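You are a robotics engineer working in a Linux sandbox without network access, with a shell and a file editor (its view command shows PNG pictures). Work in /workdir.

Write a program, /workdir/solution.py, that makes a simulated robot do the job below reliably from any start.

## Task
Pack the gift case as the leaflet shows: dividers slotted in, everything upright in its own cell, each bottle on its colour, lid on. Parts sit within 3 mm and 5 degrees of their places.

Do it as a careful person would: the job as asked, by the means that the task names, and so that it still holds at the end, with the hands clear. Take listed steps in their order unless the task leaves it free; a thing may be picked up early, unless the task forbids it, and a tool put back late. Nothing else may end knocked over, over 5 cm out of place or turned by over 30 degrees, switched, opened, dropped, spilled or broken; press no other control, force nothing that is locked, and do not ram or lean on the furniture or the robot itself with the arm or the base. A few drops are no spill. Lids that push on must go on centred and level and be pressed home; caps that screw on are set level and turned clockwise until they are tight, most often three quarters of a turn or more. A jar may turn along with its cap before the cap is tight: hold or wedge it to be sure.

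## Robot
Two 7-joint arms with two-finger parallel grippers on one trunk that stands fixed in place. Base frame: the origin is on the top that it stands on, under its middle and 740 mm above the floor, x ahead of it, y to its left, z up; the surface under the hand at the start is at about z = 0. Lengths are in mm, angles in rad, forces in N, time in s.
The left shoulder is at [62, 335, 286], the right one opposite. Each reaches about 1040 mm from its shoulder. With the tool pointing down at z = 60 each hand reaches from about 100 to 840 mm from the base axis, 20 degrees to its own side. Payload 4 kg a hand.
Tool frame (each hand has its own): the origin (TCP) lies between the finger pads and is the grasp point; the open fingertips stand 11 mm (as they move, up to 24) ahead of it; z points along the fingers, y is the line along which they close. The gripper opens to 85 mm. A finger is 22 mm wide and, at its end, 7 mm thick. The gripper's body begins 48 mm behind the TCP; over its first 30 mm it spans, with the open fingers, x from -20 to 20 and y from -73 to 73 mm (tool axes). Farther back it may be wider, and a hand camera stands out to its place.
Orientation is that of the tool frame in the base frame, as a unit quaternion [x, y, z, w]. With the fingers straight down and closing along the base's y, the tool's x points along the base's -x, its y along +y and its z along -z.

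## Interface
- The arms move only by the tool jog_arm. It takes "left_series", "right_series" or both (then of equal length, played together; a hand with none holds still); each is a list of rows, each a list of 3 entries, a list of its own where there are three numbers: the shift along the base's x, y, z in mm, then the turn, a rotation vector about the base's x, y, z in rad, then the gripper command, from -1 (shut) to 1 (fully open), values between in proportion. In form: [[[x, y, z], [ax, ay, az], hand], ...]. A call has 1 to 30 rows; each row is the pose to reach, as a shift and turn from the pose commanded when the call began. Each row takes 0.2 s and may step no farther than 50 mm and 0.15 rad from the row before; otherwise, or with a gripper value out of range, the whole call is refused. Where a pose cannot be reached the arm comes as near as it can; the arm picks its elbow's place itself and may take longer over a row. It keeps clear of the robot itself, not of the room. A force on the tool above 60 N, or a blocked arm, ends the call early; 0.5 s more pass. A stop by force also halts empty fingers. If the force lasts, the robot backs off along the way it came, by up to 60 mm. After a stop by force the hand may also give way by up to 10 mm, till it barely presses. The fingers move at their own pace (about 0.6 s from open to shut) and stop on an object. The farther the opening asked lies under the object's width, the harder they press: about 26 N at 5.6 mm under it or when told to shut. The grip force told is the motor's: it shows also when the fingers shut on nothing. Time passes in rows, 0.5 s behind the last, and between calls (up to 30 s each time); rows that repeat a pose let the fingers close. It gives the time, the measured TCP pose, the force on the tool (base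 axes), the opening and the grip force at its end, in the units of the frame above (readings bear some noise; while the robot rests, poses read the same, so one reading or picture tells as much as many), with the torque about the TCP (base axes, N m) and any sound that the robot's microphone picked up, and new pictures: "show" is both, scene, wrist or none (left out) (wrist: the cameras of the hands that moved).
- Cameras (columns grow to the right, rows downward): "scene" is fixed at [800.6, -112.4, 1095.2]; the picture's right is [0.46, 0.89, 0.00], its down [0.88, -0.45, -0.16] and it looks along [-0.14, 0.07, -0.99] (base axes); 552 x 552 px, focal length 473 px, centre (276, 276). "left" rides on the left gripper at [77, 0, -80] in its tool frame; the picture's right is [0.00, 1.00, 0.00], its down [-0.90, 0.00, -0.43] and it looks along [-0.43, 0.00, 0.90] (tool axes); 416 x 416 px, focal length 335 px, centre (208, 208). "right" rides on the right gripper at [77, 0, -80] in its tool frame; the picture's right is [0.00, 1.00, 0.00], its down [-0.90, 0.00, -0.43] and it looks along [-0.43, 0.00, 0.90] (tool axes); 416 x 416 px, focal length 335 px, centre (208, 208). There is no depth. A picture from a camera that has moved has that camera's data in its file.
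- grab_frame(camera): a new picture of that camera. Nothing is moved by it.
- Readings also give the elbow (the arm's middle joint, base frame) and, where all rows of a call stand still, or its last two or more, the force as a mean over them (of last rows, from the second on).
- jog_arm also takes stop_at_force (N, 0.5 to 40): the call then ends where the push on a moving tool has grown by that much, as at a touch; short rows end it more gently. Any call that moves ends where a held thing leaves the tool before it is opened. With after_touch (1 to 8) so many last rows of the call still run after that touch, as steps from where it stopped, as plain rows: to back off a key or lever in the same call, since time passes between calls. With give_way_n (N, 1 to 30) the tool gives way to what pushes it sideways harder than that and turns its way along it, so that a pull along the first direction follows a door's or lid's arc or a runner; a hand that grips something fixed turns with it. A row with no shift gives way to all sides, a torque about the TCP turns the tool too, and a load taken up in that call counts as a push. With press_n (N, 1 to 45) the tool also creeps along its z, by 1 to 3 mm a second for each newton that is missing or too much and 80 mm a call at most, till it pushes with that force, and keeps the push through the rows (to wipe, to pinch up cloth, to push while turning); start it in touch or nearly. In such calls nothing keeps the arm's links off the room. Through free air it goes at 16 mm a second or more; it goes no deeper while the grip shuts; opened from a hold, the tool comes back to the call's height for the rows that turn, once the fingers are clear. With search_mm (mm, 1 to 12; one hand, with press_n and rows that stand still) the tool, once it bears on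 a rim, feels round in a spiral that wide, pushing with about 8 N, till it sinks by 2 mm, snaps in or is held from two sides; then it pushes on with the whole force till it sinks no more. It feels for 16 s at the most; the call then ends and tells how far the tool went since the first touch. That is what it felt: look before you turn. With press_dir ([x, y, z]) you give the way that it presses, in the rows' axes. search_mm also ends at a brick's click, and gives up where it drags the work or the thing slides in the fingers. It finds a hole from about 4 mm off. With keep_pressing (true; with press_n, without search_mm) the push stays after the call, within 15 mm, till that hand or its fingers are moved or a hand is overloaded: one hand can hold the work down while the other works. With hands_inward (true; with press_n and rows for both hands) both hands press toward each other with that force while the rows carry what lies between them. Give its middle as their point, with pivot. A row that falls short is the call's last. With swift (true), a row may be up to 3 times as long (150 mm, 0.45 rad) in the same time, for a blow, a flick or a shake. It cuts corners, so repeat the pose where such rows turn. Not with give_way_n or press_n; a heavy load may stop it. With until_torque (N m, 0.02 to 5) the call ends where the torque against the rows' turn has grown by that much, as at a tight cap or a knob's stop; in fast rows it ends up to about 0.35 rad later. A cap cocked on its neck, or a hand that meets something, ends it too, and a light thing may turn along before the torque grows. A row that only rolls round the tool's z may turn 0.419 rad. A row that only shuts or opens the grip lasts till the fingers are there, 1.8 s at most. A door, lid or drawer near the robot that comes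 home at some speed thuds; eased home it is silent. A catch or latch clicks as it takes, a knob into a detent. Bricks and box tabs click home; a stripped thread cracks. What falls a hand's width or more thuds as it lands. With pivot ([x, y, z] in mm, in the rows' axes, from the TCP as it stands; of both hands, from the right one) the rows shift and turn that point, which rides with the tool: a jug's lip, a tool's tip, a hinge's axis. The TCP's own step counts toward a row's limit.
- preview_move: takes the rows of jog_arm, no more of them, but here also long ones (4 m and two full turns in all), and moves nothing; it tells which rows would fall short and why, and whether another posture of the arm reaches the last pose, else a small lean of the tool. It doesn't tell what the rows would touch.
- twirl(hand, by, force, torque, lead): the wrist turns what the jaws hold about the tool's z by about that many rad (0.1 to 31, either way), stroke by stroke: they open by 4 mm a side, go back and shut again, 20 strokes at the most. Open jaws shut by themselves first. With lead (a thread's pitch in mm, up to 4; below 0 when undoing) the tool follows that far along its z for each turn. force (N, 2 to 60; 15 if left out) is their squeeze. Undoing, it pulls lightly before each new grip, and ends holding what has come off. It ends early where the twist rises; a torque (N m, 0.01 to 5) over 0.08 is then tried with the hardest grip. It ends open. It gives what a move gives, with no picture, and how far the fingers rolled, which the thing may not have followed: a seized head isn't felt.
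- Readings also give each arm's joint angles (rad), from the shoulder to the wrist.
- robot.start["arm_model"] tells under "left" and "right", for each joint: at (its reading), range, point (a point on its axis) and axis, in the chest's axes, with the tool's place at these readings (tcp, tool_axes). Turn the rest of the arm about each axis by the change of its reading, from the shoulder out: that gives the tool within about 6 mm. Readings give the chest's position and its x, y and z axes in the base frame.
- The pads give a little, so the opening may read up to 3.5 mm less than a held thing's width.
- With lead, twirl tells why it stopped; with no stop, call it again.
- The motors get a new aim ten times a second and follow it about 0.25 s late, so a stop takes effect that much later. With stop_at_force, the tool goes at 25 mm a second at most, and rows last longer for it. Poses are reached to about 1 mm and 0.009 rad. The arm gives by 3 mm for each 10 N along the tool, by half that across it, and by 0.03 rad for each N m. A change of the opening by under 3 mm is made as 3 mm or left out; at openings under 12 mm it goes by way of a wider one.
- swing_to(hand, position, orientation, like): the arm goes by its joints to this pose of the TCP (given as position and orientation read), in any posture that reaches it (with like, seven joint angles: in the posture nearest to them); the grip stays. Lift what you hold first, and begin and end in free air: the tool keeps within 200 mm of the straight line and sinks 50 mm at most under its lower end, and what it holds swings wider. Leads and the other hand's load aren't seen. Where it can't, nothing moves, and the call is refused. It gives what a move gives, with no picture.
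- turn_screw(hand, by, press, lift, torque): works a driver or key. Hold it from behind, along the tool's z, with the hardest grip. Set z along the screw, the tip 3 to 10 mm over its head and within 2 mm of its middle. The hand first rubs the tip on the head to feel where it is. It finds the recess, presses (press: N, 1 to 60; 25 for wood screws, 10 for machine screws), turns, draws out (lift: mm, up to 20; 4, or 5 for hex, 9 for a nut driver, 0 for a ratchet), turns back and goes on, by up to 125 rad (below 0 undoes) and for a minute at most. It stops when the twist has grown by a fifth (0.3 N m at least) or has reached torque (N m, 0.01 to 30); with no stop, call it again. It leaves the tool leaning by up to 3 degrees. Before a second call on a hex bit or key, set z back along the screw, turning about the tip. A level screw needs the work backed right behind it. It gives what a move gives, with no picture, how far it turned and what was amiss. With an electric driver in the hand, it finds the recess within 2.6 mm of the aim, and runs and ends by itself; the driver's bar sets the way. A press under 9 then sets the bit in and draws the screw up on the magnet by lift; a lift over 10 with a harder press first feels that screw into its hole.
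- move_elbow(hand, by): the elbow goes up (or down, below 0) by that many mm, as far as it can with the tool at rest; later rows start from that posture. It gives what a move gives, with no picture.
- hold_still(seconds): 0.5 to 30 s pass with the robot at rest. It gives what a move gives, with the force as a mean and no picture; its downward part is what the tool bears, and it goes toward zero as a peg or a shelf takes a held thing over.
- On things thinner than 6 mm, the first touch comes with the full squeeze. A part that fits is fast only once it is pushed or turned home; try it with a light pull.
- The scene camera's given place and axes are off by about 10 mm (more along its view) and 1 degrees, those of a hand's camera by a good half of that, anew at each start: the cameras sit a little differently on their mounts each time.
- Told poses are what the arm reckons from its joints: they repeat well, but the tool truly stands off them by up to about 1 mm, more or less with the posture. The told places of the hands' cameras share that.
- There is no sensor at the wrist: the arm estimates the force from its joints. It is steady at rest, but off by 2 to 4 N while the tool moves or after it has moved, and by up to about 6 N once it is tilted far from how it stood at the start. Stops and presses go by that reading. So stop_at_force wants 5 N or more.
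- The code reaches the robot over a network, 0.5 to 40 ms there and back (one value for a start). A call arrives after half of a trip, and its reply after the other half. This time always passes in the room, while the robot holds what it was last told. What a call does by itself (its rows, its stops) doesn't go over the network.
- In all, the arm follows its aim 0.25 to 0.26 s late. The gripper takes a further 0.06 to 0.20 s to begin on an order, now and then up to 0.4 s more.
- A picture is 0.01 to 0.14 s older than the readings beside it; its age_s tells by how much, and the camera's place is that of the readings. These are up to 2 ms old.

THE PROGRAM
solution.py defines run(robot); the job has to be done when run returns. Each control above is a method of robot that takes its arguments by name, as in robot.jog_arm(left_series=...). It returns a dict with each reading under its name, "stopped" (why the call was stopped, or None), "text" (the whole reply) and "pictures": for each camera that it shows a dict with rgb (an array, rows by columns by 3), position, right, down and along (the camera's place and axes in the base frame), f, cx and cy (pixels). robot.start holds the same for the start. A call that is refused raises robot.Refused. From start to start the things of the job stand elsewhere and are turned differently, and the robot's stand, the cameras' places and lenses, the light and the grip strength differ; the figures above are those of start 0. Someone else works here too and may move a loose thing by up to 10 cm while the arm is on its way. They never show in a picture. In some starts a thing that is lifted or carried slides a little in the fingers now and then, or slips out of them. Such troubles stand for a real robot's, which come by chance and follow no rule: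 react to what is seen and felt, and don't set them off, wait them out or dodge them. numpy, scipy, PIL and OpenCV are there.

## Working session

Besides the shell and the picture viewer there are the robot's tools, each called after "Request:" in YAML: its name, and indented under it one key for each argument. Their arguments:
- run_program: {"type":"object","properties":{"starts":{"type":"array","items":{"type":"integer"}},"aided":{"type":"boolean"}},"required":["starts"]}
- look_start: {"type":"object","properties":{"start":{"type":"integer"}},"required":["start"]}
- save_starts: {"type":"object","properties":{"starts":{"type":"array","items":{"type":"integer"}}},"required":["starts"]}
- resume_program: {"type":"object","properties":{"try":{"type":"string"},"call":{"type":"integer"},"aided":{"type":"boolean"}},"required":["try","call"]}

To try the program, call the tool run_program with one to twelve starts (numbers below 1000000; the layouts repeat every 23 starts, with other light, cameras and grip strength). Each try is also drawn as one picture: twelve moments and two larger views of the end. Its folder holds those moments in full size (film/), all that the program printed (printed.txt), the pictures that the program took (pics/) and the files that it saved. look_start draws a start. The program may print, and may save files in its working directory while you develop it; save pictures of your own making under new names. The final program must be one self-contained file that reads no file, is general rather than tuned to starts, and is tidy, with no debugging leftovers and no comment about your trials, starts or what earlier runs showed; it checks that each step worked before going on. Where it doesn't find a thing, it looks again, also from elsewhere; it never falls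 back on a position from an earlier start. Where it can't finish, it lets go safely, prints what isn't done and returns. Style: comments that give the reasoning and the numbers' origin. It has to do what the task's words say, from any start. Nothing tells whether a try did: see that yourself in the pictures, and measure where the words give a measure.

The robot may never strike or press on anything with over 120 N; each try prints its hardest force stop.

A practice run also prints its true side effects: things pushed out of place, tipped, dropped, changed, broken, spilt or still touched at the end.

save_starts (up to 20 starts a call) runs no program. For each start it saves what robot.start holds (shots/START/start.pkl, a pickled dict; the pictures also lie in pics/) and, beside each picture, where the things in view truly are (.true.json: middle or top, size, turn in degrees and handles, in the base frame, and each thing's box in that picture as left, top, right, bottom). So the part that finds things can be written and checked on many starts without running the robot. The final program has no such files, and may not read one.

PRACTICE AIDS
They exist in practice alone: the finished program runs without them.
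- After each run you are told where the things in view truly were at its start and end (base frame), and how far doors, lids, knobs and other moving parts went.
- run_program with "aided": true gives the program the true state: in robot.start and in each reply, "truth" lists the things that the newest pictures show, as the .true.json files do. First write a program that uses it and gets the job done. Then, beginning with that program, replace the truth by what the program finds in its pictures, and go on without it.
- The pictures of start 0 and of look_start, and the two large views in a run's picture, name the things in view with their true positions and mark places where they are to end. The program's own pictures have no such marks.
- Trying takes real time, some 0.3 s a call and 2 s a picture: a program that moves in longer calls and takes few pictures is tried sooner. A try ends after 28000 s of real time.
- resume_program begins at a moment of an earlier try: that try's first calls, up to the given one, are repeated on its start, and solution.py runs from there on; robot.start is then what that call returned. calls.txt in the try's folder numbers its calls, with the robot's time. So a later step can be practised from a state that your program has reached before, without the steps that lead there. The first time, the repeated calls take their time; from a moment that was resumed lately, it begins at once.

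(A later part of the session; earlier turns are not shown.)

```bash
cd /workdir; cat src/10_geometry* src/20_shapes* src/25_parts*
```

```text
from functools import lru_cache
from itertools import product

import cv2
import numpy as np
from scipy.optimize import linear_sum_assignment
from scipy.spatial.transform import Rotation

# ------------------------------------------------------------------------------------------
# Poses: 4 x 4 matrices, in mm and rad
# ------------------------------------------------------------------------------------------

UP = np.array([0.0, 0.0, 1.0])


def pose(place=(0, 0, 0), turn=(0, 0, 0)):
    """A pose from a place and a turn, given as a rotation vector or a matrix."""
    turn = np.array(turn, float)
    result = np.eye(4)
    result[:3, :3] = turn if turn.ndim == 2 else cv2.Rodrigues(turn)[0]
    result[:3, 3] = place
    return result


def upright(x, y, z=0.0, yaw=0.0):
    return pose((x, y, z), (0, 0, yaw))


def inverse(frame):
    return pose(-frame[:3, 3] @ frame[:3, :3], frame[:3, :3].T)


def carry(frame, points):
    """Points given in a frame, expressed in that frame's parent."""
    return np.asarray(points, float) @ frame[:3, :3].T + frame[:3, 3]


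def place_of(frame):
    return frame[:3, 3].copy()


def yaw_of(frame):
    return np.arctan2(frame[1, 0], frame[0, 0])


def turn_between(start, end):
    """The rotation vector, in base axes, that turns one frame's axes into the other's."""
    return Rotation.from_matrix(end[:3, :3] @ start[:3, :3].T).as_rotvec()


def raised(frame, by):
    return pose(by * UP) @ frame


def backed(tool, by):
    """A tool pose, drawn back along its fingers."""
    return tool @ pose(-by * UP)


def tilt_of(frame):
    return np.arccos(np.clip(frame[2, 2], -1, 1))


def wrap(angle, period=2 * np.pi):
    return (angle + period / 2) % period - period / 2


def unit(vectors):
    return vectors / (np.linalg.norm(vectors, axis=-1, keepdims=True) + 1e-12)


# ------------------------------------------------------------------------------------------
# Shapes: the edges that a camera can see of a thing, and the solids that hide other edges
# ------------------------------------------------------------------------------------------

def line(start, end, step=3.0):
    """Samples along an edge: rows of a point and the edge's direction there."""
    start, end = np.array(start, float), np.array(end, float)
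    count = max(2, round(np.linalg.norm(end - start) / step))
    points = start + np.outer((np.arange(count) + 0.5) / count, end - start)
    return np.hstack([points, np.tile(unit(end - start), (count, 1))])


def circle(x, y, z, radius, count=32):
    angle = np.arange(count) * 2 * np.pi / count
    cos, sin = np.cos(angle), np.sin(angle)
    return np.c_[x + radius * cos, y + radius * sin, 0 * cos + z, -sin, cos, 0 * cos]


def rectangle(half_x, half_y, z, step=3.0):
    corners = [(-half_x, -half_y, z), (half_x, -half_y, z), (half_x, half_y, z), (-half_x, half_y, z)]
    return np.vstack([line(corners[k - 1], corners[k], step) for k in range(4)])


def moved(frame, edges):
    return np.hstack([carry(frame, edges[:, :3]), edges[:, 3:] @ frame[:3, :3].T])


class Box:
    """A solid between two corners of a frame."""

    def __init__(self, low, high, frame=np.eye(4)):
        self.low, self.high, self.frame = np.minimum(low, high), np.maximum(low, high), frame
        self.middle = carry(frame, (self.low + self.high) / 2)

    def within(self, frame):
        return Box(self.low, self.high, frame @ self.frame)

    def grown(self, by):
        return Box(self.low - by, self.high + by, self.frame)

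    def span(self, start, step):
        """Where lines start + t * step, in the box's own frame, enter and leave it."""
        step = np.where(abs(step) < 1e-9, 1e-9, step)
        one, other = (self.low - start) / step, (self.high - start) / step
        return np.minimum(one, other).max(1), np.maximum(one, other).min(1)

    def distance(self, points):
        """From the nearest of some points to the box; below 0 if that point lies inside."""
        own = carry(inverse(self.frame), points)
        beyond = np.maximum(self.low - own, own - self.high)
        return (np.linalg.norm(np.maximum(beyond, 0), axis=1) + np.minimum(beyond.max(1), 0)).min()

    def hides(self, points, eye):
        """Whether the lines from points to an eye run through the solid for more than a graze."""
        own = inverse(self.frame)
        start = carry(own, points)
        enter, leave = self.span(start, unit(carry(own, eye) - start))
        return np.minimum(leave, np.linalg.norm(points - eye, axis=1)) - np.maximum(enter, 0) > 1.0


class Cylinder(Box):
    """A solid round a frame's z axis."""

    def __init__(self, radius, bottom, top, frame=np.eye(4)):
        super().__init__((-radius, -radius, bottom), (radius, radius, top), frame)

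    def within(self, frame):
        return Cylinder(self.high[0], self.low[2], self.high[2], frame @ self.frame)

    def span(self, start, step):
        enter, leave = super().span(start, step)
        a = (step[:, :2] ** 2).sum(1) + 1e-12
        middle = -(start[:, :2] * step[:, :2]).sum(1) / a
        square = middle ** 2 - ((start[:, :2] ** 2).sum(1) - self.high[0] ** 2) / a
        half = np.sqrt(np.maximum(square, 0))
        return np.maximum(enter, middle - half), np.minimum(leave, middle + half)


def clearance(points, solids):
    return min([solid.distance(np.asarray(points)) for solid in solids], default=np.inf)


class Shape:
    """A rigid thing in its own frame. Its `outline` edges are rounded or faint, so they count
    only where they stand out against the background."""

    def __init__(self, edges, solids=(), outline=()):
        self.edges, self.solids = np.vstack([*edges, *outline]), list(solids)
        self.outline = np.arange(len(self.edges)) >= sum(map(len, edges))

    def within(self, frame):
        edges = moved(frame, self.edges)
        return Shape([edges[~self.outline]], [solid.within(frame) for solid in self.solids],
                     [edges[self.outline]])

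    def __add__(self, other):
        return Shape([self.edges[~self.outline], other.edges[~other.outline]], self.solids + other.solids,
                     [self.edges[self.outline], other.edges[other.outline]])

    def shows(self, eye):
        """Which edges count from a viewpoint that is given in the shape's frame."""
        shown = np.ones(len(self.edges), bool)
        points = self.edges[self.outline, :3]
        for solid in self.solids if len(points) else ():
            shown[self.outline] &= ~solid.hides(points, 2 * points - eye)
        return shown


class Turned(Shape):
    """A body of revolution as it is seen from the side: its end `rings`, and the outline of its
    `flanks`. A flank runs from one (radius, z) to another."""

    def __init__(self, rings, flanks, solids):
        meridian = np.vstack([line((r0, 0, z0), (r1, 0, z1)) for (r0, z0), (r1, z1) in flanks])
        super().__init__(rings, solids, [moved(upright(0, 0, 0, yaw), meridian) for yaw in np.radians(range(0, 360, 5))])
        self.normals = unit(np.cross(np.cross(UP, self.edges[:, :3]), self.edges[:, 3:]))

    def shows(self, eye):
        grazed = abs((self.normals * unit(eye - self.edges[:, :3])).sum(1)) < np.radians(2.5)
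        return grazed | ~self.outline


# ------------------------------------------------------------------------------------------
# The parts. Sizes in mm are measured on the parts themselves. Each part's frame lies in the
# middle of its foot, with x along its length and z up.
# ------------------------------------------------------------------------------------------

MAT = 8.0       # the top of the mat that everything stands on
FLOOR = 6.0     # the case's floor, above its foot
SHOULDER = 28.0  # the step that the lid comes to rest on
RIM = 50.0
PITCH = 45.0    # from cell to cell
CROSSINGS = PITCH * np.array([-1.5, -0.5, 0.5, 1.5])  # the short dividers' places along the case
DIVIDER_HEIGHT = 56.0
HOLDER = 14.0   # the height of the blocks that the dividers stand between
SIDES = (-1, 1)


def split(half, gaps, clear):
    """The stretches of -half..half that stay `clear` away from each gap."""
    ends = [-half, *[gap + side * clear for gap in gaps for side in SIDES], half]
    return list(zip(ends[::2], ends[1::2]))


def case_shape(dots):
    """Inner walls 222 x 87 with grooves 3.8 wide, a bevelled rim, a lip of 237 x 102 that takes
    the lid, and a body of 244 x 109."""
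    edges = [*dots, rectangle(111, 43.5, FLOOR, 6)]
    solids = [Box((-122, -54.5, 0), (122, 54.5, FLOOR - 0.5))]
    for side in SIDES:
        for offset in (-1.9, 1.9):
            feet = [(x + offset, side * 43.5) for x in CROSSINGS] + [(side * 111, offset)]
            edges += [line((*foot, FLOOR + 3), (*foot, RIM - 6), 4) for foot in feet]
        for inner, outer, top in ((0, 11, SHOULDER), (0, 7.3, RIM - 9), (0, 5.2, RIM - 3), (1.1, 5.2, RIM - 0.5)):
            solids += [Box((-111 - outer, side * (43.5 + inner), 0), (111 + outer, side * (43.5 + outer), top)),
                       Box((side * (111 + inner), -43.5 - outer, 0), (side * (111 + outer), 43.5 + outer, top))]
    outline = [rectangle(111 + out, 43.5 + out, z, 4)
               for out, z in ((5.2, RIM - 0.5), (7.3, RIM - 9), (10.9, SHOULDER), (10.9, 0))]
    return Shape(edges, solids, outline)


def divider_shape(half, slots, slots_up):
    """A board 3 thick. Its slots are 3.8 wide and reach half way; on their side all corners
    are tapered over 6 mm, which the edges leave out."""
    top = DIVIDER_HEIGHT
    slotted, plain, inward = (top, 0, -1) if slots_up else (0, top, 1)
    edges = []
    for y in (-1.5, 1.5):
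        edges.append(line((-half, y, plain), (half, y, plain)))
        edges += [line((a, y, slotted), (b, y, slotted)) for a, b in split(half - 3, slots, 5)]
        edges += [line((side * half, y, plain), (side * half, y, slotted + 6 * inward), 2) for side in SIDES]
        edges += [line((x + side * 1.9, y, top / 2), (x + side * 1.9, y, slotted + 6 * inward))
                  for x in slots for side in SIDES]
    edges += [line((side * half, -1, plain), (side * half, 1, plain)) for side in SIDES]
    return Shape(edges, [Box((-half, -1.5, 0), (half, 1.5, top))])


def lid_shape():
    """A box of 244 x 109 x 78, with a handle of 70 x 14 x 18 whose edges are rounded."""
    corners = [line((a * 122, b * 54.5, 0), (a * 122, b * 54.5, 78)) for a in SIDES for b in SIDES]
    return Shape([rectangle(122, 54.5, 78), rectangle(122, 54.5, 0), *corners],
                 [Box((-122, -54.5, 0), (122, 54.5, 78)), Box((-35, -7, 78), (35, 7, 96))])


class Thing:
    """Something on the mat. `marks` are the level edges that it is searched by, and `half` is
    half the size of its footprint."""

    proof = 0.55    # the share of its edges that must be found for it to count as seen
    ground = MAT    # the height that it stands at
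    frame = None    # where it was last seen
    fallen = False  # whether it then lay or leaned

    @property
    def footprint(self):
        return self.frame, self.half


class Case(Thing):
    """The case with what is packed in it. Bottles hide its dots, but the dividers' tops stay in sight."""

    name, half = "case", np.array([122, 54.5])
    proof = 0.65  # in its grain, even a wrong pose finds half of the edges

    def __init__(self, parts):
        self.parts = parts
        self.dots = {part: circle(*place_of(part.seat), 15.7) for part in parts if isinstance(part, (Bottle, Tube))}
        self.empty = case_shape(self.dots.values())

    @property
    def shape(self):
        return sum((Shape([part.top], part.shape.solids).within(part.seat) for part in self.parts if part.packed),
                   self.empty)

    @property
    def marks(self):
        return np.vstack([rectangle(114, 46.5, RIM, 2), *[dot for part, dot in self.dots.items() if not part.packed],
                          *[moved(part.seat, part.top) for part in self.parts if part.packed]])


class Part(Thing):
    """A thing to pack. Heights of its foot count from its seat, which is a pose in the case."""

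    depth = 16     # from its top down to the fingertips
    release = 0    # the height that it is lowered to before the fingers let go
    push = 10      # N; well above the 2 to 4 N by which the force reading errs
    aim = 0.6      # how closely it is lined up: a cell leaves a bottle 1.5 mm a side
    pinch = 85     # how far under its width the fingers are sent in order to hold it
    swing = 0.04   # how far it is apt to pivot between the fingers
    proof_in_seat = 0.5
    top = np.zeros((0, 6))  # the edges that it adds to the case's
    home = None    # a divider's pose in its holder
    packed = False

    def __init__(self, name, shape, marks, half, seat):
        self.name, self.shape, self.fallen_shape, self.seat = name, shape, shape, seat
        self.marks, self.half = np.vstack(marks), np.array(half, float)

    @property
    def grip(self):
        """Where the TCP is when it is held from above."""
        return (self.height - self.depth + fingertip(self.width)) * UP

    def facing(self, frame, yaw):
        """The same pose or its half turn, whichever has its x axis nearer to a yaw."""
        return frame @ upright(0, 0, 0, np.pi * np.round((yaw - yaw_of(frame)) / np.pi))


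class Divider(Part):
    height, width, opening = DIVIDER_HEIGHT, 3, 14  # the lid may stand just 25 mm from a divider
    aim = 0.35                                      # the grooves leave it 0.5 mm at each end
    entry, entered = RIM - FLOOR, RIM - FLOOR - 6   # it first meets the case; it is in the grooves

    def __init__(self, name, half, slots, slots_up, blocks, seat):
        marks = [line((-half, y, self.height), (half, y, self.height), 2) for y in (-1.5, 1.5)]
        # Crosswise marks beyond the ends count against an edge that runs on.
        marks += [line((side * x, -2, self.height), (side * x, 2, self.height), 1.5)
                  for side in SIDES for x in np.arange(half, half + 12, 3)]
        super().__init__(name, divider_shape(half, slots, slots_up), marks, (half, 1.5), seat)
        self.top = self.shape.edges[self.shape.edges[:, 2] == self.height]
        self.holder = [Box((side * blocks - 6, -8, 0), (side * blocks + 6, 8, HOLDER)) for side in SIDES]


class LongDivider(Divider):
    def __init__(self):
        super().__init__("long divider", 113.5, CROSSINGS, True, 75, upright(0, 0, FLOOR))


class ShortDivider(Divider):
    """It is held right over the crossing, so the fingertips must stop above the long divider.
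    From there it slides down its grooves."""

    entry, release = DIVIDER_HEIGHT, Part.depth + 1

    def __init__(self, number, x):
        super().__init__(f"short divider {number}", 46, [0], False, 25, upright(x, 0, FLOOR, np.pi / 2))


class Item(Part):
    """A bottle, the tube or the measure, as a `stack` of cylinders (radius, bottom, top). All three
    end in a top of 28 mm. Lying down, their axis is `prone` above the mat, and they are taken at one
    of the `holds` along it, where they are `girth` wide."""

    width, opening = 28, 40
    entry, entered = DIVIDER_HEIGHT, RIM - FLOOR - 6
    swing = 0.008  # it hangs plumb under the grip
    pinch = 2.5    # 7 N on card and cork, which the full grip would crush; 17 N on rigid things
    rims = [(13.7, 0.5)]  # the top's edges as (radius, depth): here the middle of a 1 mm chamfer
    cones = []            # flanks besides those of the stack

    def __init__(self, name, column, row, colours):
        self.height, self.colours, radius = self.stack[-1][2] + 1, colours, self.stack[0][0]
        top = [circle(0, 0, self.height - depth, r) for r, depth in self.rims]
        outline = [circle(0, 0, z, r, 48) for r, low, high in self.stack
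                   for z in np.linspace(low, high, round((high - low) / 3) + 1)]
        solids = [*[Cylinder(r - 0.1, low, high) for r, low, high in self.stack], Cylinder(10, 0, self.height - 1)]
        super().__init__(name, Shape(top, solids, outline), [circle(0, 0, self.height, 14, 64)], (radius, radius),
                         upright(column * PITCH, row * PITCH / 2, FLOOR))
        flanks = [((r, low), (r, high)) for r, low, high in self.stack if high - low > 3] + self.cones
        self.fallen_shape = Turned([top[-1], circle(0, 0, 0, radius - 1)], flanks, solids)
        # Its pose when it lies along x with its middle over the origin, and its outline from above.
        self.lying = pose((-self.height / 2, 0, self.prone), (0, np.pi / 2, 0))
        marks = [line((0, side * r0, z0), (0, side * r1, z1), 2) for (r0, z0), (r1, z1) in flanks for side in SIDES]
        marks += [line((0, -12, z), (0, 12, z), 2) for z in (0, self.height)]
        marks += [line((0, side * radius - 1, z), (0, side * radius + 1, z))  # as for the dividers
                  for side in SIDES for beyond in range(6, 30, 4) for z in (-beyond, self.height + beyond)]
        self.lying_marks = moved(self.lying, np.vstack(marks)).round(3)

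    @property
    def footprint(self):
        if self.fallen:
            return self.frame @ inverse(self.lying), np.array([self.height / 2, self.half[0]])
        return super().footprint

    def facing(self, frame, yaw):
        return upright(*place_of(frame), yaw)


class Bottle(Item):
    stack, prone, girth, holds = [(19.5, 4, 62), (14, 77, 93)], 19.5, 39, (42, 30, 18)


class Tube(Item):
    stack, prone, girth, holds = [(16.6, 1, 67), (14, 72, 89)], 17, 33.5, (42, 30, 18)


class Measure(Item):
    """Two cones that meet in a waist; the fingers' edges bear on both."""

    stack, prone, girth, holds = [(18, 0, 1), (14.5, 69, 85)], 16, 21, (41,)
    rims, cones = [(11.5, 0.3), (14.5, 0.3)], [((18, 1), (8, 40)), ((8, 40), (14, 70))]


class Lid(Part):
    height, width, opening = 96, 14, 36
    entry, entered = RIM - SHOULDER, RIM - SHOULDER - 6
    proof_in_seat = 0.7      # the open case alone bears out half of its edges
    release, push = -10, 20  # it is pressed home; the arm gives by 6 mm under that force

    def __init__(self):
        super().__init__("lid", lid_shape(), [rectangle(122, 54.5, 78), rectangle(35, 7, 94, 1)], (122, 54.5),
                         upright(0, 0, SHOULDER))


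def leaflet():
    """The parts in the leaflet's order. Row 1 is the one with the black dot. The colours are
    those of an item's side and of its top in an evenly exposed picture."""
    parts = [LongDivider()] + [ShortDivider(k + 1, x) for k, x in enumerate(CROSSINGS)]
    parts += [Measure("measure", 0, -1, [(86, 88, 90), (200, 200, 200)]),
              Tube("recipe tube", 0, 1, [(30, 30, 30), (210, 175, 130)])]
    parts += [Bottle(name + " bottle", column, row, colours)
              for name, column, row, *colours in (
                  ("green", 2, 1, (48, 78, 51), (100, 180, 120)),
                  ("yellow", 1, 1, (131, 118, 40), (250, 245, 115)),
                  ("orange", -1, 1, (160, 93, 46), (250, 165, 85)),
                  ("red", -2, 1, (106, 44, 46), (220, 92, 100)),
                  ("blue", 2, -1, (79, 91, 140), (135, 162, 245)),
                  ("purple", 1, -1, (73, 44, 71), (145, 90, 155)),
                  ("brown", -1, -1, (81, 57, 45), (168, 112, 90)),
                  ("cream", -2, -1, (134, 123, 106), (252, 248, 228)))]
    return parts + [Lid()]
```

```bash
cd /workdir; cat src/30_vision* src/35_bench*
```

```text
# ------------------------------------------------------------------------------------------
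# Vision: things are first searched for in top-down maps, then fitted edge by edge
# ------------------------------------------------------------------------------------------

# A hand camera's place in its tool frame as the robot's data sheet gives it (columns: the
# picture's right, its down, its line of sight). The true mount is calibrated at run time.
NOMINAL_MOUNT = pose((77, 0, -80), [[0, -0.9022, -0.4314], [1, 0, 0], [0, -0.4314, 0.9022]])


def fingers(opening):
    """The fingers in the tool frame, with 2 mm to spare for the doubt about the mount."""
    tip = fingertip(opening) + 2
    inner = max(opening / 2 - 2, 0)
    return [box for side in (-1, 1) for box in (
        Box((-13, side * inner, -20), (13, side * (opening / 2 + 15), tip)),
        Box((-22, side * inner, -80), (22, side * (opening / 2 + 45), tip - 38)))]


def fingertip(opening):
    """How far the tips stand ahead of the TCP: 24 mm when shut, 11 mm when fully open."""
    return 24 - 13 * (opening / 85) ** 2


class View:
    """A hand camera's picture together with the pose that it was taken from."""

    def __init__(self, hand, reply):
        picture = reply["pictures"][hand.side]
        # The camera's axes are told with more digits than the tool's quaternion.
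        axes = np.array([picture["right"], picture["down"], picture["along"]]).T
        self.tool = pose(reply[hand.side + "_position"] + hand.offset,
                         Rotation.from_matrix(axes @ NOMINAL_MOUNT[:3, :3].T).as_matrix())
        self.hand = hand
        self.rgb = np.asarray(picture["rgb"], np.float32)
        # Exposure differs between cameras, so edges are judged at a common brightness.
        gain = np.clip(128 / (self.rgb.mean() + 1), 0.7, 3.0)
        self.smooth = cv2.GaussianBlur(self.rgb * np.float32(gain), (0, 0), 0.7)
        self.focal = picture["f"]
        self.centre = np.array([picture["cx"], picture["cy"]]) - 0.5
        self.fingers = [box.within(self.tool) for box in fingers(reply[hand.side + "_width"])]

    @property
    def camera(self):
        return self.tool @ self.hand.mount

    def project(self, points, camera=None):
        camera = self.camera if camera is None else camera
        local = (points - camera[:3, 3]) @ camera[:3, :3]
        return local[..., :2] / np.maximum(local[..., 2:], 1.0) * self.focal + self.centre

    def sees(self, points, solids=(), camera=None):
        camera = self.camera if camera is None else camera
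        pixels = self.project(points, camera)
        seen = ((pixels > 3) & (pixels < np.array(self.rgb.shape[1::-1]) - 4)).all(1)
        for solid in [*self.fingers, *solids]:
            if seen.any():
                seen[seen] = ~solid.hides(points[seen], camera[:3, 3])
        return seen

    def colours(self, points, solids=()):
        """The colours at those of the points that are in sight."""
        pixels = np.round(self.project(points[self.sees(points, solids)])).astype(int)
        return self.rgb[pixels[:, 1], pixels[:, 0]]

    def find_edges(self, pixels, normals, reach):
        """For each pixel, the offset along its normal to the best edge within reach (NaN: none)."""
        step = 0.25
        offsets = np.arange(-reach - 1, reach + 1 + step / 2, step)
        profile = 0
        for aside in (-1.2, 0, 1.2):  # three parallel lines average the grain out
            start = pixels + aside * normals[:, ::-1] * (1, -1)
            grid = (start[:, None] + offsets[:, None] * normals[:, None]).astype(np.float32)
            profile = profile + cv2.remap(self.smooth, grid, None, cv2.INTER_CUBIC,
                                          borderMode=cv2.BORDER_REPLICATE) / 3
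        slope = np.linalg.norm(profile[:, 4:] - profile[:, :-4], axis=2)  # per pixel
        offsets = offsets[4:-4]
        before, here, after = slope[:, :-4], slope[:, 2:-2], slope[:, 4:]
        peak = (here >= slope[:, 1:-3]) & (here >= slope[:, 3:-1]) & (here > 5)  # grain stays under 5
        merit = peak * here / (here + 15) * np.exp(-0.7 * (offsets / reach) ** 2)
        rows, best = np.arange(len(pixels)), merit.argmax(1)
        a, b, c = before[rows, best], here[rows, best], after[rows, best]
        fine = np.clip(step * (c - a) / np.maximum(2 * b - a - c, 1e-6), -step, step)
        return np.where(peak[rows, best], offsets[best] + fine, np.nan)


class Fit:
    """Fits parameters so that shapes' edges fall on the edges in pictures.

    `stage(x)` lists what is to be matched as (view, camera pose, shape, shape's pose). `doubt`
    is the standard deviation of each parameter about its start value. The search along each
    edge's normal narrows through `reaches` (pixels), and stray edges are weighted down.
    """

    def __init__(self, stage, start, doubt, reaches, solids=()):
        start, doubt = np.array(start, float), np.array(doubt, float)
        self.stage, self.x = stage, start.copy()
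        for reach in reaches:
            self.match(reach, solids)
            for _ in range(3):
                miss = self.misses(self.x)
                slopes = np.array([self.misses(self.x + 1e-3 * d) - miss for d in np.diag(doubt)]) * 1e3
                # Neighbouring samples err alike, so each counts as no better than 0.6 px.
                weighted = slopes / (1 + (3.5 * miss / reach) ** 2) ** 2 / max(0.6, reach / 3) ** 2
                normal = weighted @ slopes.T + np.eye(len(doubt))
                self.x = self.x - doubt * np.linalg.solve(
                    normal, weighted @ miss + (self.x - start) / doubt)
        self.match(2.0, solids)
        hits = np.split(abs(self.misses(self.x)) < 0.9, np.cumsum([len(m[0]) for m in self.matches])[:-1])
        self.hits = np.array([hit.sum() for hit in hits])

    @classmethod
    def as_it_is(cls, shape, frame, views, solids):
        """Only judges a pose."""
        return cls(lambda _: [(view, view.camera, shape, frame) for view in views], [], [], (), solids)

    def match(self, reach, solids):
        entries = self.stage(self.x)
        self.matches, self.in_sight = [], np.zeros(len(entries), int)
        for k, (view, camera, shape, frame) in enumerate(entries):
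            blocking = [*solids] + [solid.within(where) for other, _, thing, where in entries
                                    if other is view for solid in thing.solids]
            edges = moved(frame, shape.edges)
            pixels = view.project(edges[:, :3], camera)
            along = view.project(edges[:, :3] + edges[:, 3:], camera) - pixels
            # An edge seen almost end on (under 0.25 px a mm) has no usable direction.
            chosen = np.flatnonzero(shape.shows(carry(inverse(frame), camera[:3, 3]))
                                    & (np.linalg.norm(along, axis=1) > 0.25))
            chosen = chosen[view.sees(edges[chosen, :3], blocking, camera)]
            normals = unit(along[chosen, ::-1] * (1, -1))
            offsets = view.find_edges(pixels[chosen], normals, reach) if len(chosen) else np.zeros(0)
            found = ~np.isnan(offsets)
            targets = pixels[chosen] + offsets[:, None] * normals
            self.matches.append((shape.edges[chosen[found], :3], targets[found], normals[found]))
            self.in_sight[k] = len(chosen)

    def misses(self, x):
        return np.concatenate([
            ((view.project(carry(frame, points), camera) - targets) * normals).sum(1)
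            for (view, camera, _, frame), (points, targets, normals) in zip(self.stage(x), self.matches)])

    def support(self, entries=slice(None)):
        """The share of the edges in sight that the pictures bear out; 0 with too few in sight."""
        in_sight = self.in_sight[entries].sum()
        return self.hits[entries].sum() / in_sight if in_sight >= 12 else 0.0

    def least_support(self, entries):
        """The same for the worst of those entries that have a fair number of edges in sight."""
        return min([hits / count for hits, count in zip(self.hits[entries], self.in_sight[entries]) if count >= 60],
                   default=self.support(entries))


class EdgeMaps:
    """Several pictures' edges, laid on level planes over the table and averaged.

    Edges that lie in such a plane fall on each other, while all others smear out. A cell holds
    strength and direction as (cos 2a, sin 2a), so that light-dark and dark-light count alike.
    Edges are taken at every mm, and then pooled in cells of 2 mm.
    """

    def __init__(self, views, blur, xs=(260, 780), ys=(-600, 680)):
        self.views, self.blur, self.planes = views, blur, {}
        self.fine = np.stack(np.meshgrid(np.arange(*xs, 1.0), np.arange(*ys, 1.0), indexing="ij"), -1)
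        self.grid = self.fine[::2, ::2]
        self.free = np.ones(self.grid.shape[:2], bool)

    def plane(self, z):
        if z not in self.planes:
            size = self.fine.shape[:2]
            points = np.dstack([self.fine, np.full(size, z)])
            coarse = points[2::4, 2::4]
            total, count = np.zeros((*size, 2), np.float32), np.zeros(size, np.float32)
            for view in self.views:
                seen = view.sees(coarse.reshape(-1, 3)).reshape(coarse.shape[:2])
                if not seen.any():
                    continue
                seen = cv2.resize(cv2.erode(seen.astype(np.float32), np.ones((2, 2))), size[::-1])
                x, y, width, height = cv2.boundingRect((seen > 0).astype(np.uint8))
                window = np.s_[max(y - 2, 0):y + height + 2, max(x - 2, 0):x + width + 2]
                flat = cv2.remap(view.smooth, view.project(points[window]).astype(np.float32), None,
                                 cv2.INTER_LINEAR, borderMode=cv2.BORDER_REPLICATE)
                gx, gy = np.gradient(flat, axis=(0, 1))
                doubled = np.dstack([(gx * gx - gy * gy).sum(2), 2 * (gx * gy).sum(2)])
                strength = np.linalg.norm(doubled, axis=2, keepdims=True)
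                total[window] += seen[window][..., None] * doubled / (strength + 8.0 ** 2)  # half at 8 levels a mm
                count += seen
            self.planes[z] = cv2.GaussianBlur(total / (count[..., None] + 0.3), (0, 0), self.blur)[::2, ::2]
        return self.planes[z]

    def score(self, edges):
        """How well level edges match, from -1 to 1, if they are shifted to each cell."""
        half = np.ceil(abs(edges[:, :2]).max(0) / 2).astype(int)
        total = 0
        for z in np.unique(edges[:, 2]):
            level = edges[edges[:, 2] == z]
            stencil = np.zeros((*(2 * half + 1), 2), np.float32)
            cells = np.round(level[:, :2] / 2).astype(int) + half
            np.add.at(stencil, tuple(cells.T),
                      np.c_[level[:, 4] ** 2 - level[:, 3] ** 2, -2 * level[:, 3] * level[:, 4]])
            padded = np.pad(self.plane(z), [(half[0],) * 2, (half[1],) * 2, (0, 0)])
            total = total + cv2.matchTemplate(padded, stencil, cv2.TM_CCORR)
        return total / len(edges)

    def occupy(self, thing):
        """Keeps later searches 12 mm clear of a thing's footprint."""
        frame, half = thing.footprint
        self.free &= (abs((self.grid - place_of(frame)[:2]) @ frame[:2, :2]) > half + 12).any(2)

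    def matches(self, edges, yaws, count, apart, ground=MAT):
        """Yields the best matches as (score, pose), best first and `apart` mm from each other."""
        best, best_yaw = np.full(self.free.shape, -1.0), np.zeros(self.free.shape)
        for yaw in yaws:
            score = self.score(moved(upright(0, 0, ground, yaw), edges))
            best_yaw[score > best] = yaw
            best = np.maximum(best, score)
        for _ in range(count):
            best[~self.free] = -1
            cell = np.unravel_index(best.argmax(), best.shape)
            yield best[cell], upright(*self.grid[cell], ground, best_yaw[cell])
            best[np.linalg.norm(self.grid - self.grid[cell], axis=2) < apart] = -1


# ------------------------------------------------------------------------------------------
# The bench: where everything stands
# ------------------------------------------------------------------------------------------

ARM_ERROR = 0.5  # the tool stands off its told place by up to 1 mm, differently in each posture
TOLERANCE = 2.6  # the task's 3 mm, less what the measurement may err by
GOOD = 0.85      # from close by, a fit that has mistaken one edge for another finds a smaller share


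class Trouble(Exception):
    """A step cannot be done."""


class Missing(Trouble):
    def __init__(self, thing):
        super().__init__(f"the {thing.name} is not where it was last seen")
        self.thing = thing


def tone(colours):
    """Colours on a scale where hue counts fully, and exposure by a third."""
    logs = np.log(np.asarray(colours, float) + 10)
    return logs - 0.65 * logs.mean(-1, keepdims=True)


def median_colour(samples):
    samples = np.vstack(samples)
    return np.median(samples, 0) if len(samples) else np.full(3, 128.0)


def better(first, others, merit, margin):
    """The best of several fits. The others are less likely, so they must beat the first by a margin."""
    return max([first, *others], key=lambda fit: merit(fit) + margin * (fit is first))


class Bench:
    def __init__(self):
        self.parts = leaflet()
        self.case, self.lid = Case(self.parts), self.parts[-1]

    def loose(self, kind=Part):
        return [part for part in self.parts if isinstance(part, kind) and not part.packed]

    def undisturbed(self, part):
        """Whether a part is known to stand upright and, if it is a divider, its neighbours too."""
        return all(other.frame is not None and not other.fallen
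                   for other in (self.loose(Divider) if isinstance(part, Divider) else [part]))

    def candidates(self, part):
        """The parts in sight that could fill a part's seat: dividers of one size are all alike."""
        return [other for other in self.loose(type(part))
                if other.frame is not None and (other is part or isinstance(part, Divider))]

    def seat(self, part):
        return self.case.frame @ part.seat

    @property
    def holders(self):
        return [block.within(part.home) for part in self.parts if isinstance(part, Divider) and part.home is not None
                for block in part.holder]

    @property
    def rack(self):
        """The middle of the dividers' holders."""
        return np.mean([block.middle for block in self.holders], 0)

    def solids(self, *but):
        return [solid.within(thing.frame) for thing in [self.case, *self.loose()]
                if thing not in but and thing.frame is not None for solid in thing.shape.solids]

    def obstacles(self, part):
        return self.solids(part) + self.holders

    def fit_pose(self, thing, views, frame, judged=slice(None)):
        """Measures a thing near a pose; gives its support in the `judged` views, and the new pose.
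< truncated lines 298-307 >
        x = fit.x if thing.fallen else fit.x * (1, 1, 0, 0, 0, 1)
        LOG("refit", thing.name, len(fits), place_of(frame @ pose(x[:3])), fit.x, round(fit.support(judged), 2), fit.in_sight[-2:], fit.in_sight.sum())
        return fit.support(judged), frame @ pose(x[:3], x[3:])

    def refit(self, thing, views, frame=None, judged=slice(None), proof=None):
        """Updates a thing's pose from near where it was; false if it is not seen there."""
        support, frame = self.fit_pose(thing, views, thing.frame if frame is None else frame, judged)
        if support < (proof or thing.proof):
            return False
        thing.frame = frame
        return True

    def check_seat(self, part, views):
        """Counts a part as packed if it is seen in its seat, and as lost if it is not seen near it."""
        part.packed, part.fallen, part.frame = False, False, None
        if self.refit(part, views, self.seat(part), proof=part.proof_in_seat):
            part.packed = np.linalg.norm(self.misplacement(part, part.frame)[0]) < TOLERANCE
            LOG("   seated", self.misplacement(part, part.frame)[0], "tilt 0")

    def sight(self, part, frame, views, slides):
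        """Measures the case together with a part in or above it, and gives the part's pose.

        Only their places relative to each other matter. The first view sets the frame; a second
        one, from the other arm, may be off by that arm's own error (0.7 mm, 4 mrad). Between pads
        or in grooves the part can only slide and pivot in its own plane; several starts are tried.
        """
        case, grip = self.case.shape, pose((part.height - part.depth / 2) * UP)

        def stage(x):
            cameras = [views[0].camera] + [view.camera @ pose(x[10:13], x[13:]) for view in views[1:]]
            placed = frame @ grip @ pose(x[4:7], x[7:10]) @ inverse(grip)
            return [(view, camera, shape, where) for view, camera in zip(views, cameras)
                    for shape, where in ((case, upright(*x[:4])), (part.shape, placed))]

        of_case, of_part = np.s_[0::2], np.s_[1::2]
        doubt = [3, 3, 0.5, 0.02, 1.2, 0.5, 4, 0.003, part.swing, 0.002] + ([0.7] * 3 + [0.004] * 3) * len(views[1:])
        solids = self.solids(self.case, part) + views[0].fingers * len(views[1:])

        def fit_from(place, along=0, slide=0, pivot=0, reaches=(7, 5, 3, 2, 1.5, 1.5)):
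            start = np.zeros(len(doubt))
            start[[0, 1, 2, 3, 4, 6, 8]] = *place[:2], MAT, yaw_of(self.case.frame), along, slide, pivot
            return Fit(stage, start, doubt, reaches, solids)

        def merit(fit):
            return fit.support(of_case) + fit.support(of_part)

        # A wide search follows what has moved; a narrow one is not drawn to a stronger edge close by.
        place = place_of(self.case.frame)
        fit = max(fit_from(place), fit_from(place, reaches=(2.5, 2, 1.5, 1.5)), key=merit)
        n = 1
        if fit.support(of_case) < GOOD:  # the dividers' one face may have been taken for their other
            n += 10
            shifts = [(3, 0, 0), (-3, 0, 0), (0, 3, 0), (0, -3, 0)]
            fit = better(fit, [fit_from(carry(self.case.frame, shift)) for shift in shifts],
                         lambda fit: fit.hits[of_case].sum(), 15)
        if fit.support(of_part) < GOOD:
            n += 100
            starts = [*product([0], slides, (0, 0.04, -0.04)), (-4, 0, 0), (4, 0, 0)]
            fit = better(fit, [fit_from(fit.x, *start) for start in starts], merit, 0.06)
        LOG("sight", n, "sup", fit.hits / np.maximum(fit.in_sight, 1), fit.in_sight, "dcase", fit.x[:3] - place_of(self.case.frame), round(1e3 * (fit.x[3] - yaw_of(self.case.frame)), 1), "dpart", fit.x[4:7], (fit.x[7:10] * 1e3).round())
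        if fit.least_support(of_case) < 0.57:  # from this close: over 0.7 if right, mostly under 0.4 if wrong
            raise Missing(self.case)
        self.case.frame = upright(*fit.x[:2], MAT, fit.x[3])
        if fit.support(of_part) < part.proof_in_seat:
            raise Missing(part)
        return raised(stage(fit.x)[1][3], MAT - fit.x[2])

    def misplacement(self, part, frame):
        """How a pose differs from a part's seat: its foot in the seat's axes, and its tilt."""
        offset = inverse(self.seat(part)) @ frame
        return place_of(offset), tilt_of(offset)

    def spot_case(self, views, yaws, rises=(0,)):
        """Where the empty case seems to be to cameras that are not calibrated, hence in blurred maps.
        To a camera that is off along its line of sight, it seems higher or lower as well."""
        maps = EdgeMaps(views, 2.5)
        score, frame = max((next(maps.matches(self.case.marks, yaws, 1, 0, MAT + rise)) for rise in rises),
                           key=lambda match: match[0])
        LOG("spot", score, place_of(frame), yaw_of(frame))
        # The black dot tells which way round it stands; the place across from it is white.
        dark, light = (median_colour([view.colours(carry(frame, circle(0, row * PITCH / 2, FLOOR, 5)[:, :3]))
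                                      for view in views]).sum() for row in (1, -1))
        return frame if dark < light else frame @ upright(0, 0, 0, np.pi)

    def calibrate(self, hand, around, others):
        """Fits a hand camera's mount, and gives the case's pose; None if the pictures disagree.

        In pictures from `around` the case, an error of the mount turns with the hand while the
        case stays, which tells the two apart. Its first estimate is refined on the dots, which lie
        too far apart to be taken for each other, and then on all edges in all pictures.
        """
        hand.mount = NOMINAL_MOUNT
        yaws = yaw_of(self.case.frame) + np.linspace(-0.06, 0.06, 5)
        seeming = [self.spot_case([view], yaws, (-12, 0, 12)) for view in around]
        first = np.linalg.lstsq(np.vstack([np.c_[np.eye(3, 2), -view.camera[:3, :3]] for view in around]),
                                np.concatenate([place_of(frame) - MAT * UP for frame in seeming]), rcond=None)[0]
        x = [*first[:2], MAT, yaw_of(seeming[0]), *first[2:], 0, 0, 0]

        def stage(x):
            return [(view, pose(error) @ view.tool @ NOMINAL_MOUNT @ pose(x[4:7], x[7:10]), shape, upright(*x[:4]))
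                    for view, error in zip(views, x[10:].reshape(-1, 3))]

        dots = Shape(self.case.dots.values(), self.case.empty.solids)
        for views, shape, reaches in ((around, dots, (10, 8, 5, 3, 2)), (around + others, self.case.empty, (3, 2, 1.5, 1.5))):
            fit = Fit(stage, [*x, *np.zeros(3 * len(views))],
                      [10, 10, 1, 0.05] + [6] * 3 + [0.015] * 3 + [ARM_ERROR] * 3 * len(views), reaches)
            x = fit.x[:10]
        LOG("calibrate", hand.side, x[:4], x[4:7], x[7:] * 1e3, round(fit.support(), 2), fit.least_support(np.s_[:len(around)]), first)
        if fit.least_support(np.s_[:len(around)]) < 0.75:
            return None
        hand.mount = NOMINAL_MOUNT @ pose(x[4:7], x[7:])
        return upright(*x[:2], MAT, x[3])

    def find_case(self, views, maps):
        """Finds the case again; false if it is not seen. Nobody turns it right round."""
        if self.refit(self.case, views):
            return True
        yaws = yaw_of(self.case.frame) + np.arange(-1, 1, 0.02)
        return any(self.refit(self.case, views, frame)
                   for _, frame in maps.matches(self.case.marks, yaws, 12, 10))

    def find_lost(self, views, maps):
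        """Searches the mat round the case for the parts that have no pose, large ones first.
        A divider that has left its holder may lie anyhow, and is left to `find_dropped`."""
        for thing in [self.case, *self.loose()]:
            if thing.frame is not None:
                maps.occupy(thing)
        for kind in (Lid, Item, LongDivider, ShortDivider):
            lost = [part for part in self.loose(kind) if part.frame is None and part.home is None]
            if lost:
                (self.find_items if kind is Item else self.find_alike)(lost, views, maps)
        for kind in (Bottle, Tube, Measure):
            lost = [item for item in self.loose(kind) if item.frame is None]
            if lost:
                self.find_lying(lost, views, maps)
        for part in self.loose(Divider):
            if part.home is None:
                part.home = part.frame

    def find_alike(self, parts, views, maps):
        """Gives upright parts of one oblong shape the best matches that a fit bears out."""
        yaws = np.arange(0, np.pi, 2.2 / parts[0].half[0])  # the ends stay within the maps' blur
        matches = maps.matches(parts[0].marks, yaws, len(parts) + 6, 15, parts[0].ground)
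        for part in parts:
            if any(self.refit(part, views, frame) for _, frame in matches):
                maps.occupy(part)

    def find_dropped(self, part, views):
        """A divider mostly drops back into its holder. Otherwise it is tried at every lean, on the
        mat and on top of the holders."""
        part.fallen = False
        _, part.frame = self.fit_pose(part, views, part.home)
        if self.evidence(part, views, part.frame) > 0.6:
            return
        x, y, _ = self.rack
        maps = EdgeMaps(views, 2.0, (x - 170, x + 150), (y - 220, y + 220))
        maps.occupy(self.case)
        part.fallen, frames = True, []
        for roll, rest in product(np.radians(np.arange(0, 91, 15)), (0, HOLDER)):
            attitude = pose((rest + part.width / 2 * np.sin(roll)) * UP, (roll, 0, 0))
            marks = moved(attitude, part.shape.edges)
            marks[:, 2] = 7 * np.round(marks[:, 2] / 7)  # so that few planes do
            yaws = np.arange(0, 2 * np.pi, 4 / part.half[0])
            frames += [self.fit_pose(part, views, frame @ attitude)[1] for _, frame in maps.matches(marks, yaws, 2, 12)]
        upside_down = pose(part.height * UP, (np.pi, 0, 0))
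        found = [(self.evidence(part, views, frame @ flip), frame @ flip) for frame in frames
                 for flip in (np.eye(4), upside_down)]
        evidence, frame = max(found, key=lambda fit: fit[0])
        for e, f in sorted(found, key=lambda fit: -fit[0])[:6]: LOG("   cand", round(e, 2), carry(f, 28 * UP), f[:3, 2])
        LOG("fallen", evidence, frame)
        part.frame, part.fallen = (frame, True) if evidence > 0.5 else (None, False)

    def evidence(self, part, views, frame):
        """The support of a divider's lengthwise edges and of its ends and slots, as a geometric mean.
        Edges that lie on known things do not count, and few edges in sight count for little."""
        edges, solids = part.shape.edges, [solid.grown(2.5) for solid in self.solids(part)]
        if carry(frame, edges[:, :3])[:, 2].min() < MAT - 2:
            return 0.0
        pieces = [Shape([edges[edges[:, 3].round() == along]], part.shape.solids) for along in (1, 0)]
        fits = [Fit.as_it_is(piece, frame, views, solids) for piece in pieces]
        LOG('    ev', carry(frame, 28 * UP), frame[:3, 2], np.array([fit.hits.sum() / (fit.in_sight.sum() + 60) for fit in fits]))
        return np.sqrt(np.prod([fit.hits.sum() / (fit.in_sight.sum() + 60) for fit in fits]))

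    def find_items(self, items, views, maps):
        """Finds upright items by their round tops."""
        marks = np.vstack(list({item.height: item.marks for item in items}.values()))
        # True tops score 0.5 or more, anything else under 0.3.
        matches = list(maps.matches(marks, [0], len(items), 28))
        LOG("tops", np.array([s for s, _ in matches]))
        self.share_out(items, [frame for score, frame in matches if score > 0.33], views)
        for item in items:
            if item.frame is not None and self.refit(item, views):
                maps.occupy(item)
            else:
                item.frame = None

    def find_lying(self, items, views, maps):
        """Finds items of one shape that have fallen over. Gleams can draw a match aside by some mm,
        so each is tried at the places round it that fit best, and either way round."""
        model, found = items[0], []
        model.fallen, shape, solids = True, model.fallen_shape, self.solids(model)
        for _, match in maps.matches(model.lying_marks, np.arange(0, 2 * np.pi, 0.07), len(items) + 2, 25):
            starts = [match @ upright(x, y, 0, yaw + flip) @ model.lying
                      for x, y, yaw, flip in product((-4, 0, 4), range(-9, 10, 3), (-0.1, 0, 0.1), (0, np.pi))]
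            near = [view for view in views if view.sees(place_of(match)[None])[0]]
            starts.sort(key=lambda frame: -Fit.as_it_is(shape, frame, near, solids).support())
            found += [self.fit_pose(model, near, frame) for frame in starts[:5]]
        middle, frames = model.height / 2 * UP, []
        for support, frame in sorted(found, key=lambda fit: -fit[0]):
            LOG("   cand", round(support, 2), carry(frame, middle), frame[:3, 2])
            if support > 0.7 and all(np.linalg.norm(carry(frame, middle) - carry(other, middle)) > 33 for other in frames):
                frames.append(frame)
        self.share_out(items, frames[:len(items)], views)
        for item in items:
            item.fallen = item.frame is not None
            if item.fallen:
                maps.occupy(item)

    def share_out(self, items, frames, views):
        """Tells by colour which item is at which pose."""
        if not frames:
            return
        known = self.solids()
        seen = [self.colours_at(frame, views, known + [Cylinder(19.5, 0, 94, other) for other in frames
                                                       if other is not frame]) for frame in frames]
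        apart = np.linalg.norm(tone(seen)[:, None] - tone([item.colours for item in items]), axis=3)
        costs = apart @ (1.0, 0.5)  # tops are often overexposed
        pairs = list(zip(*linear_sum_assignment(costs)))
        LOG("costs", np.array([costs[a, b] for a, b in pairs]), "margin", min([costs[a, d] + costs[c, b] - costs[a, b] - costs[c, d] for a, b in pairs for c, d in pairs if a != c] or [9]).__round__(2))
        for found, item in pairs:
            items[item].frame = frames[found]

    @staticmethod
    def colours_at(frame, views, solids):
        """The colours of the side and the top of whichever item stands at a place."""
        sides, tops = [np.zeros((0, 3))], []
        for view in views:
            eye = carry(inverse(frame), place_of(view.camera))
            tops.append(view.colours(carry(frame, circle(0, 0, 90, 5, 8)[:, :3]), solids))
            if np.hypot(*eye[:2]) > 0.25 * eye[2]:  # from steeper above, the shoulder hides the label
                angles = np.arctan2(eye[1], eye[0]) + np.linspace(-0.7, 0.7, 5)
                points = [(14 * np.cos(angle), 14 * np.sin(angle), z) for angle in angles for z in range(12, 37, 6)]
                sides.append(view.colours(carry(frame, points), solids))
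        return median_colour(sides), median_colour(tops)
```

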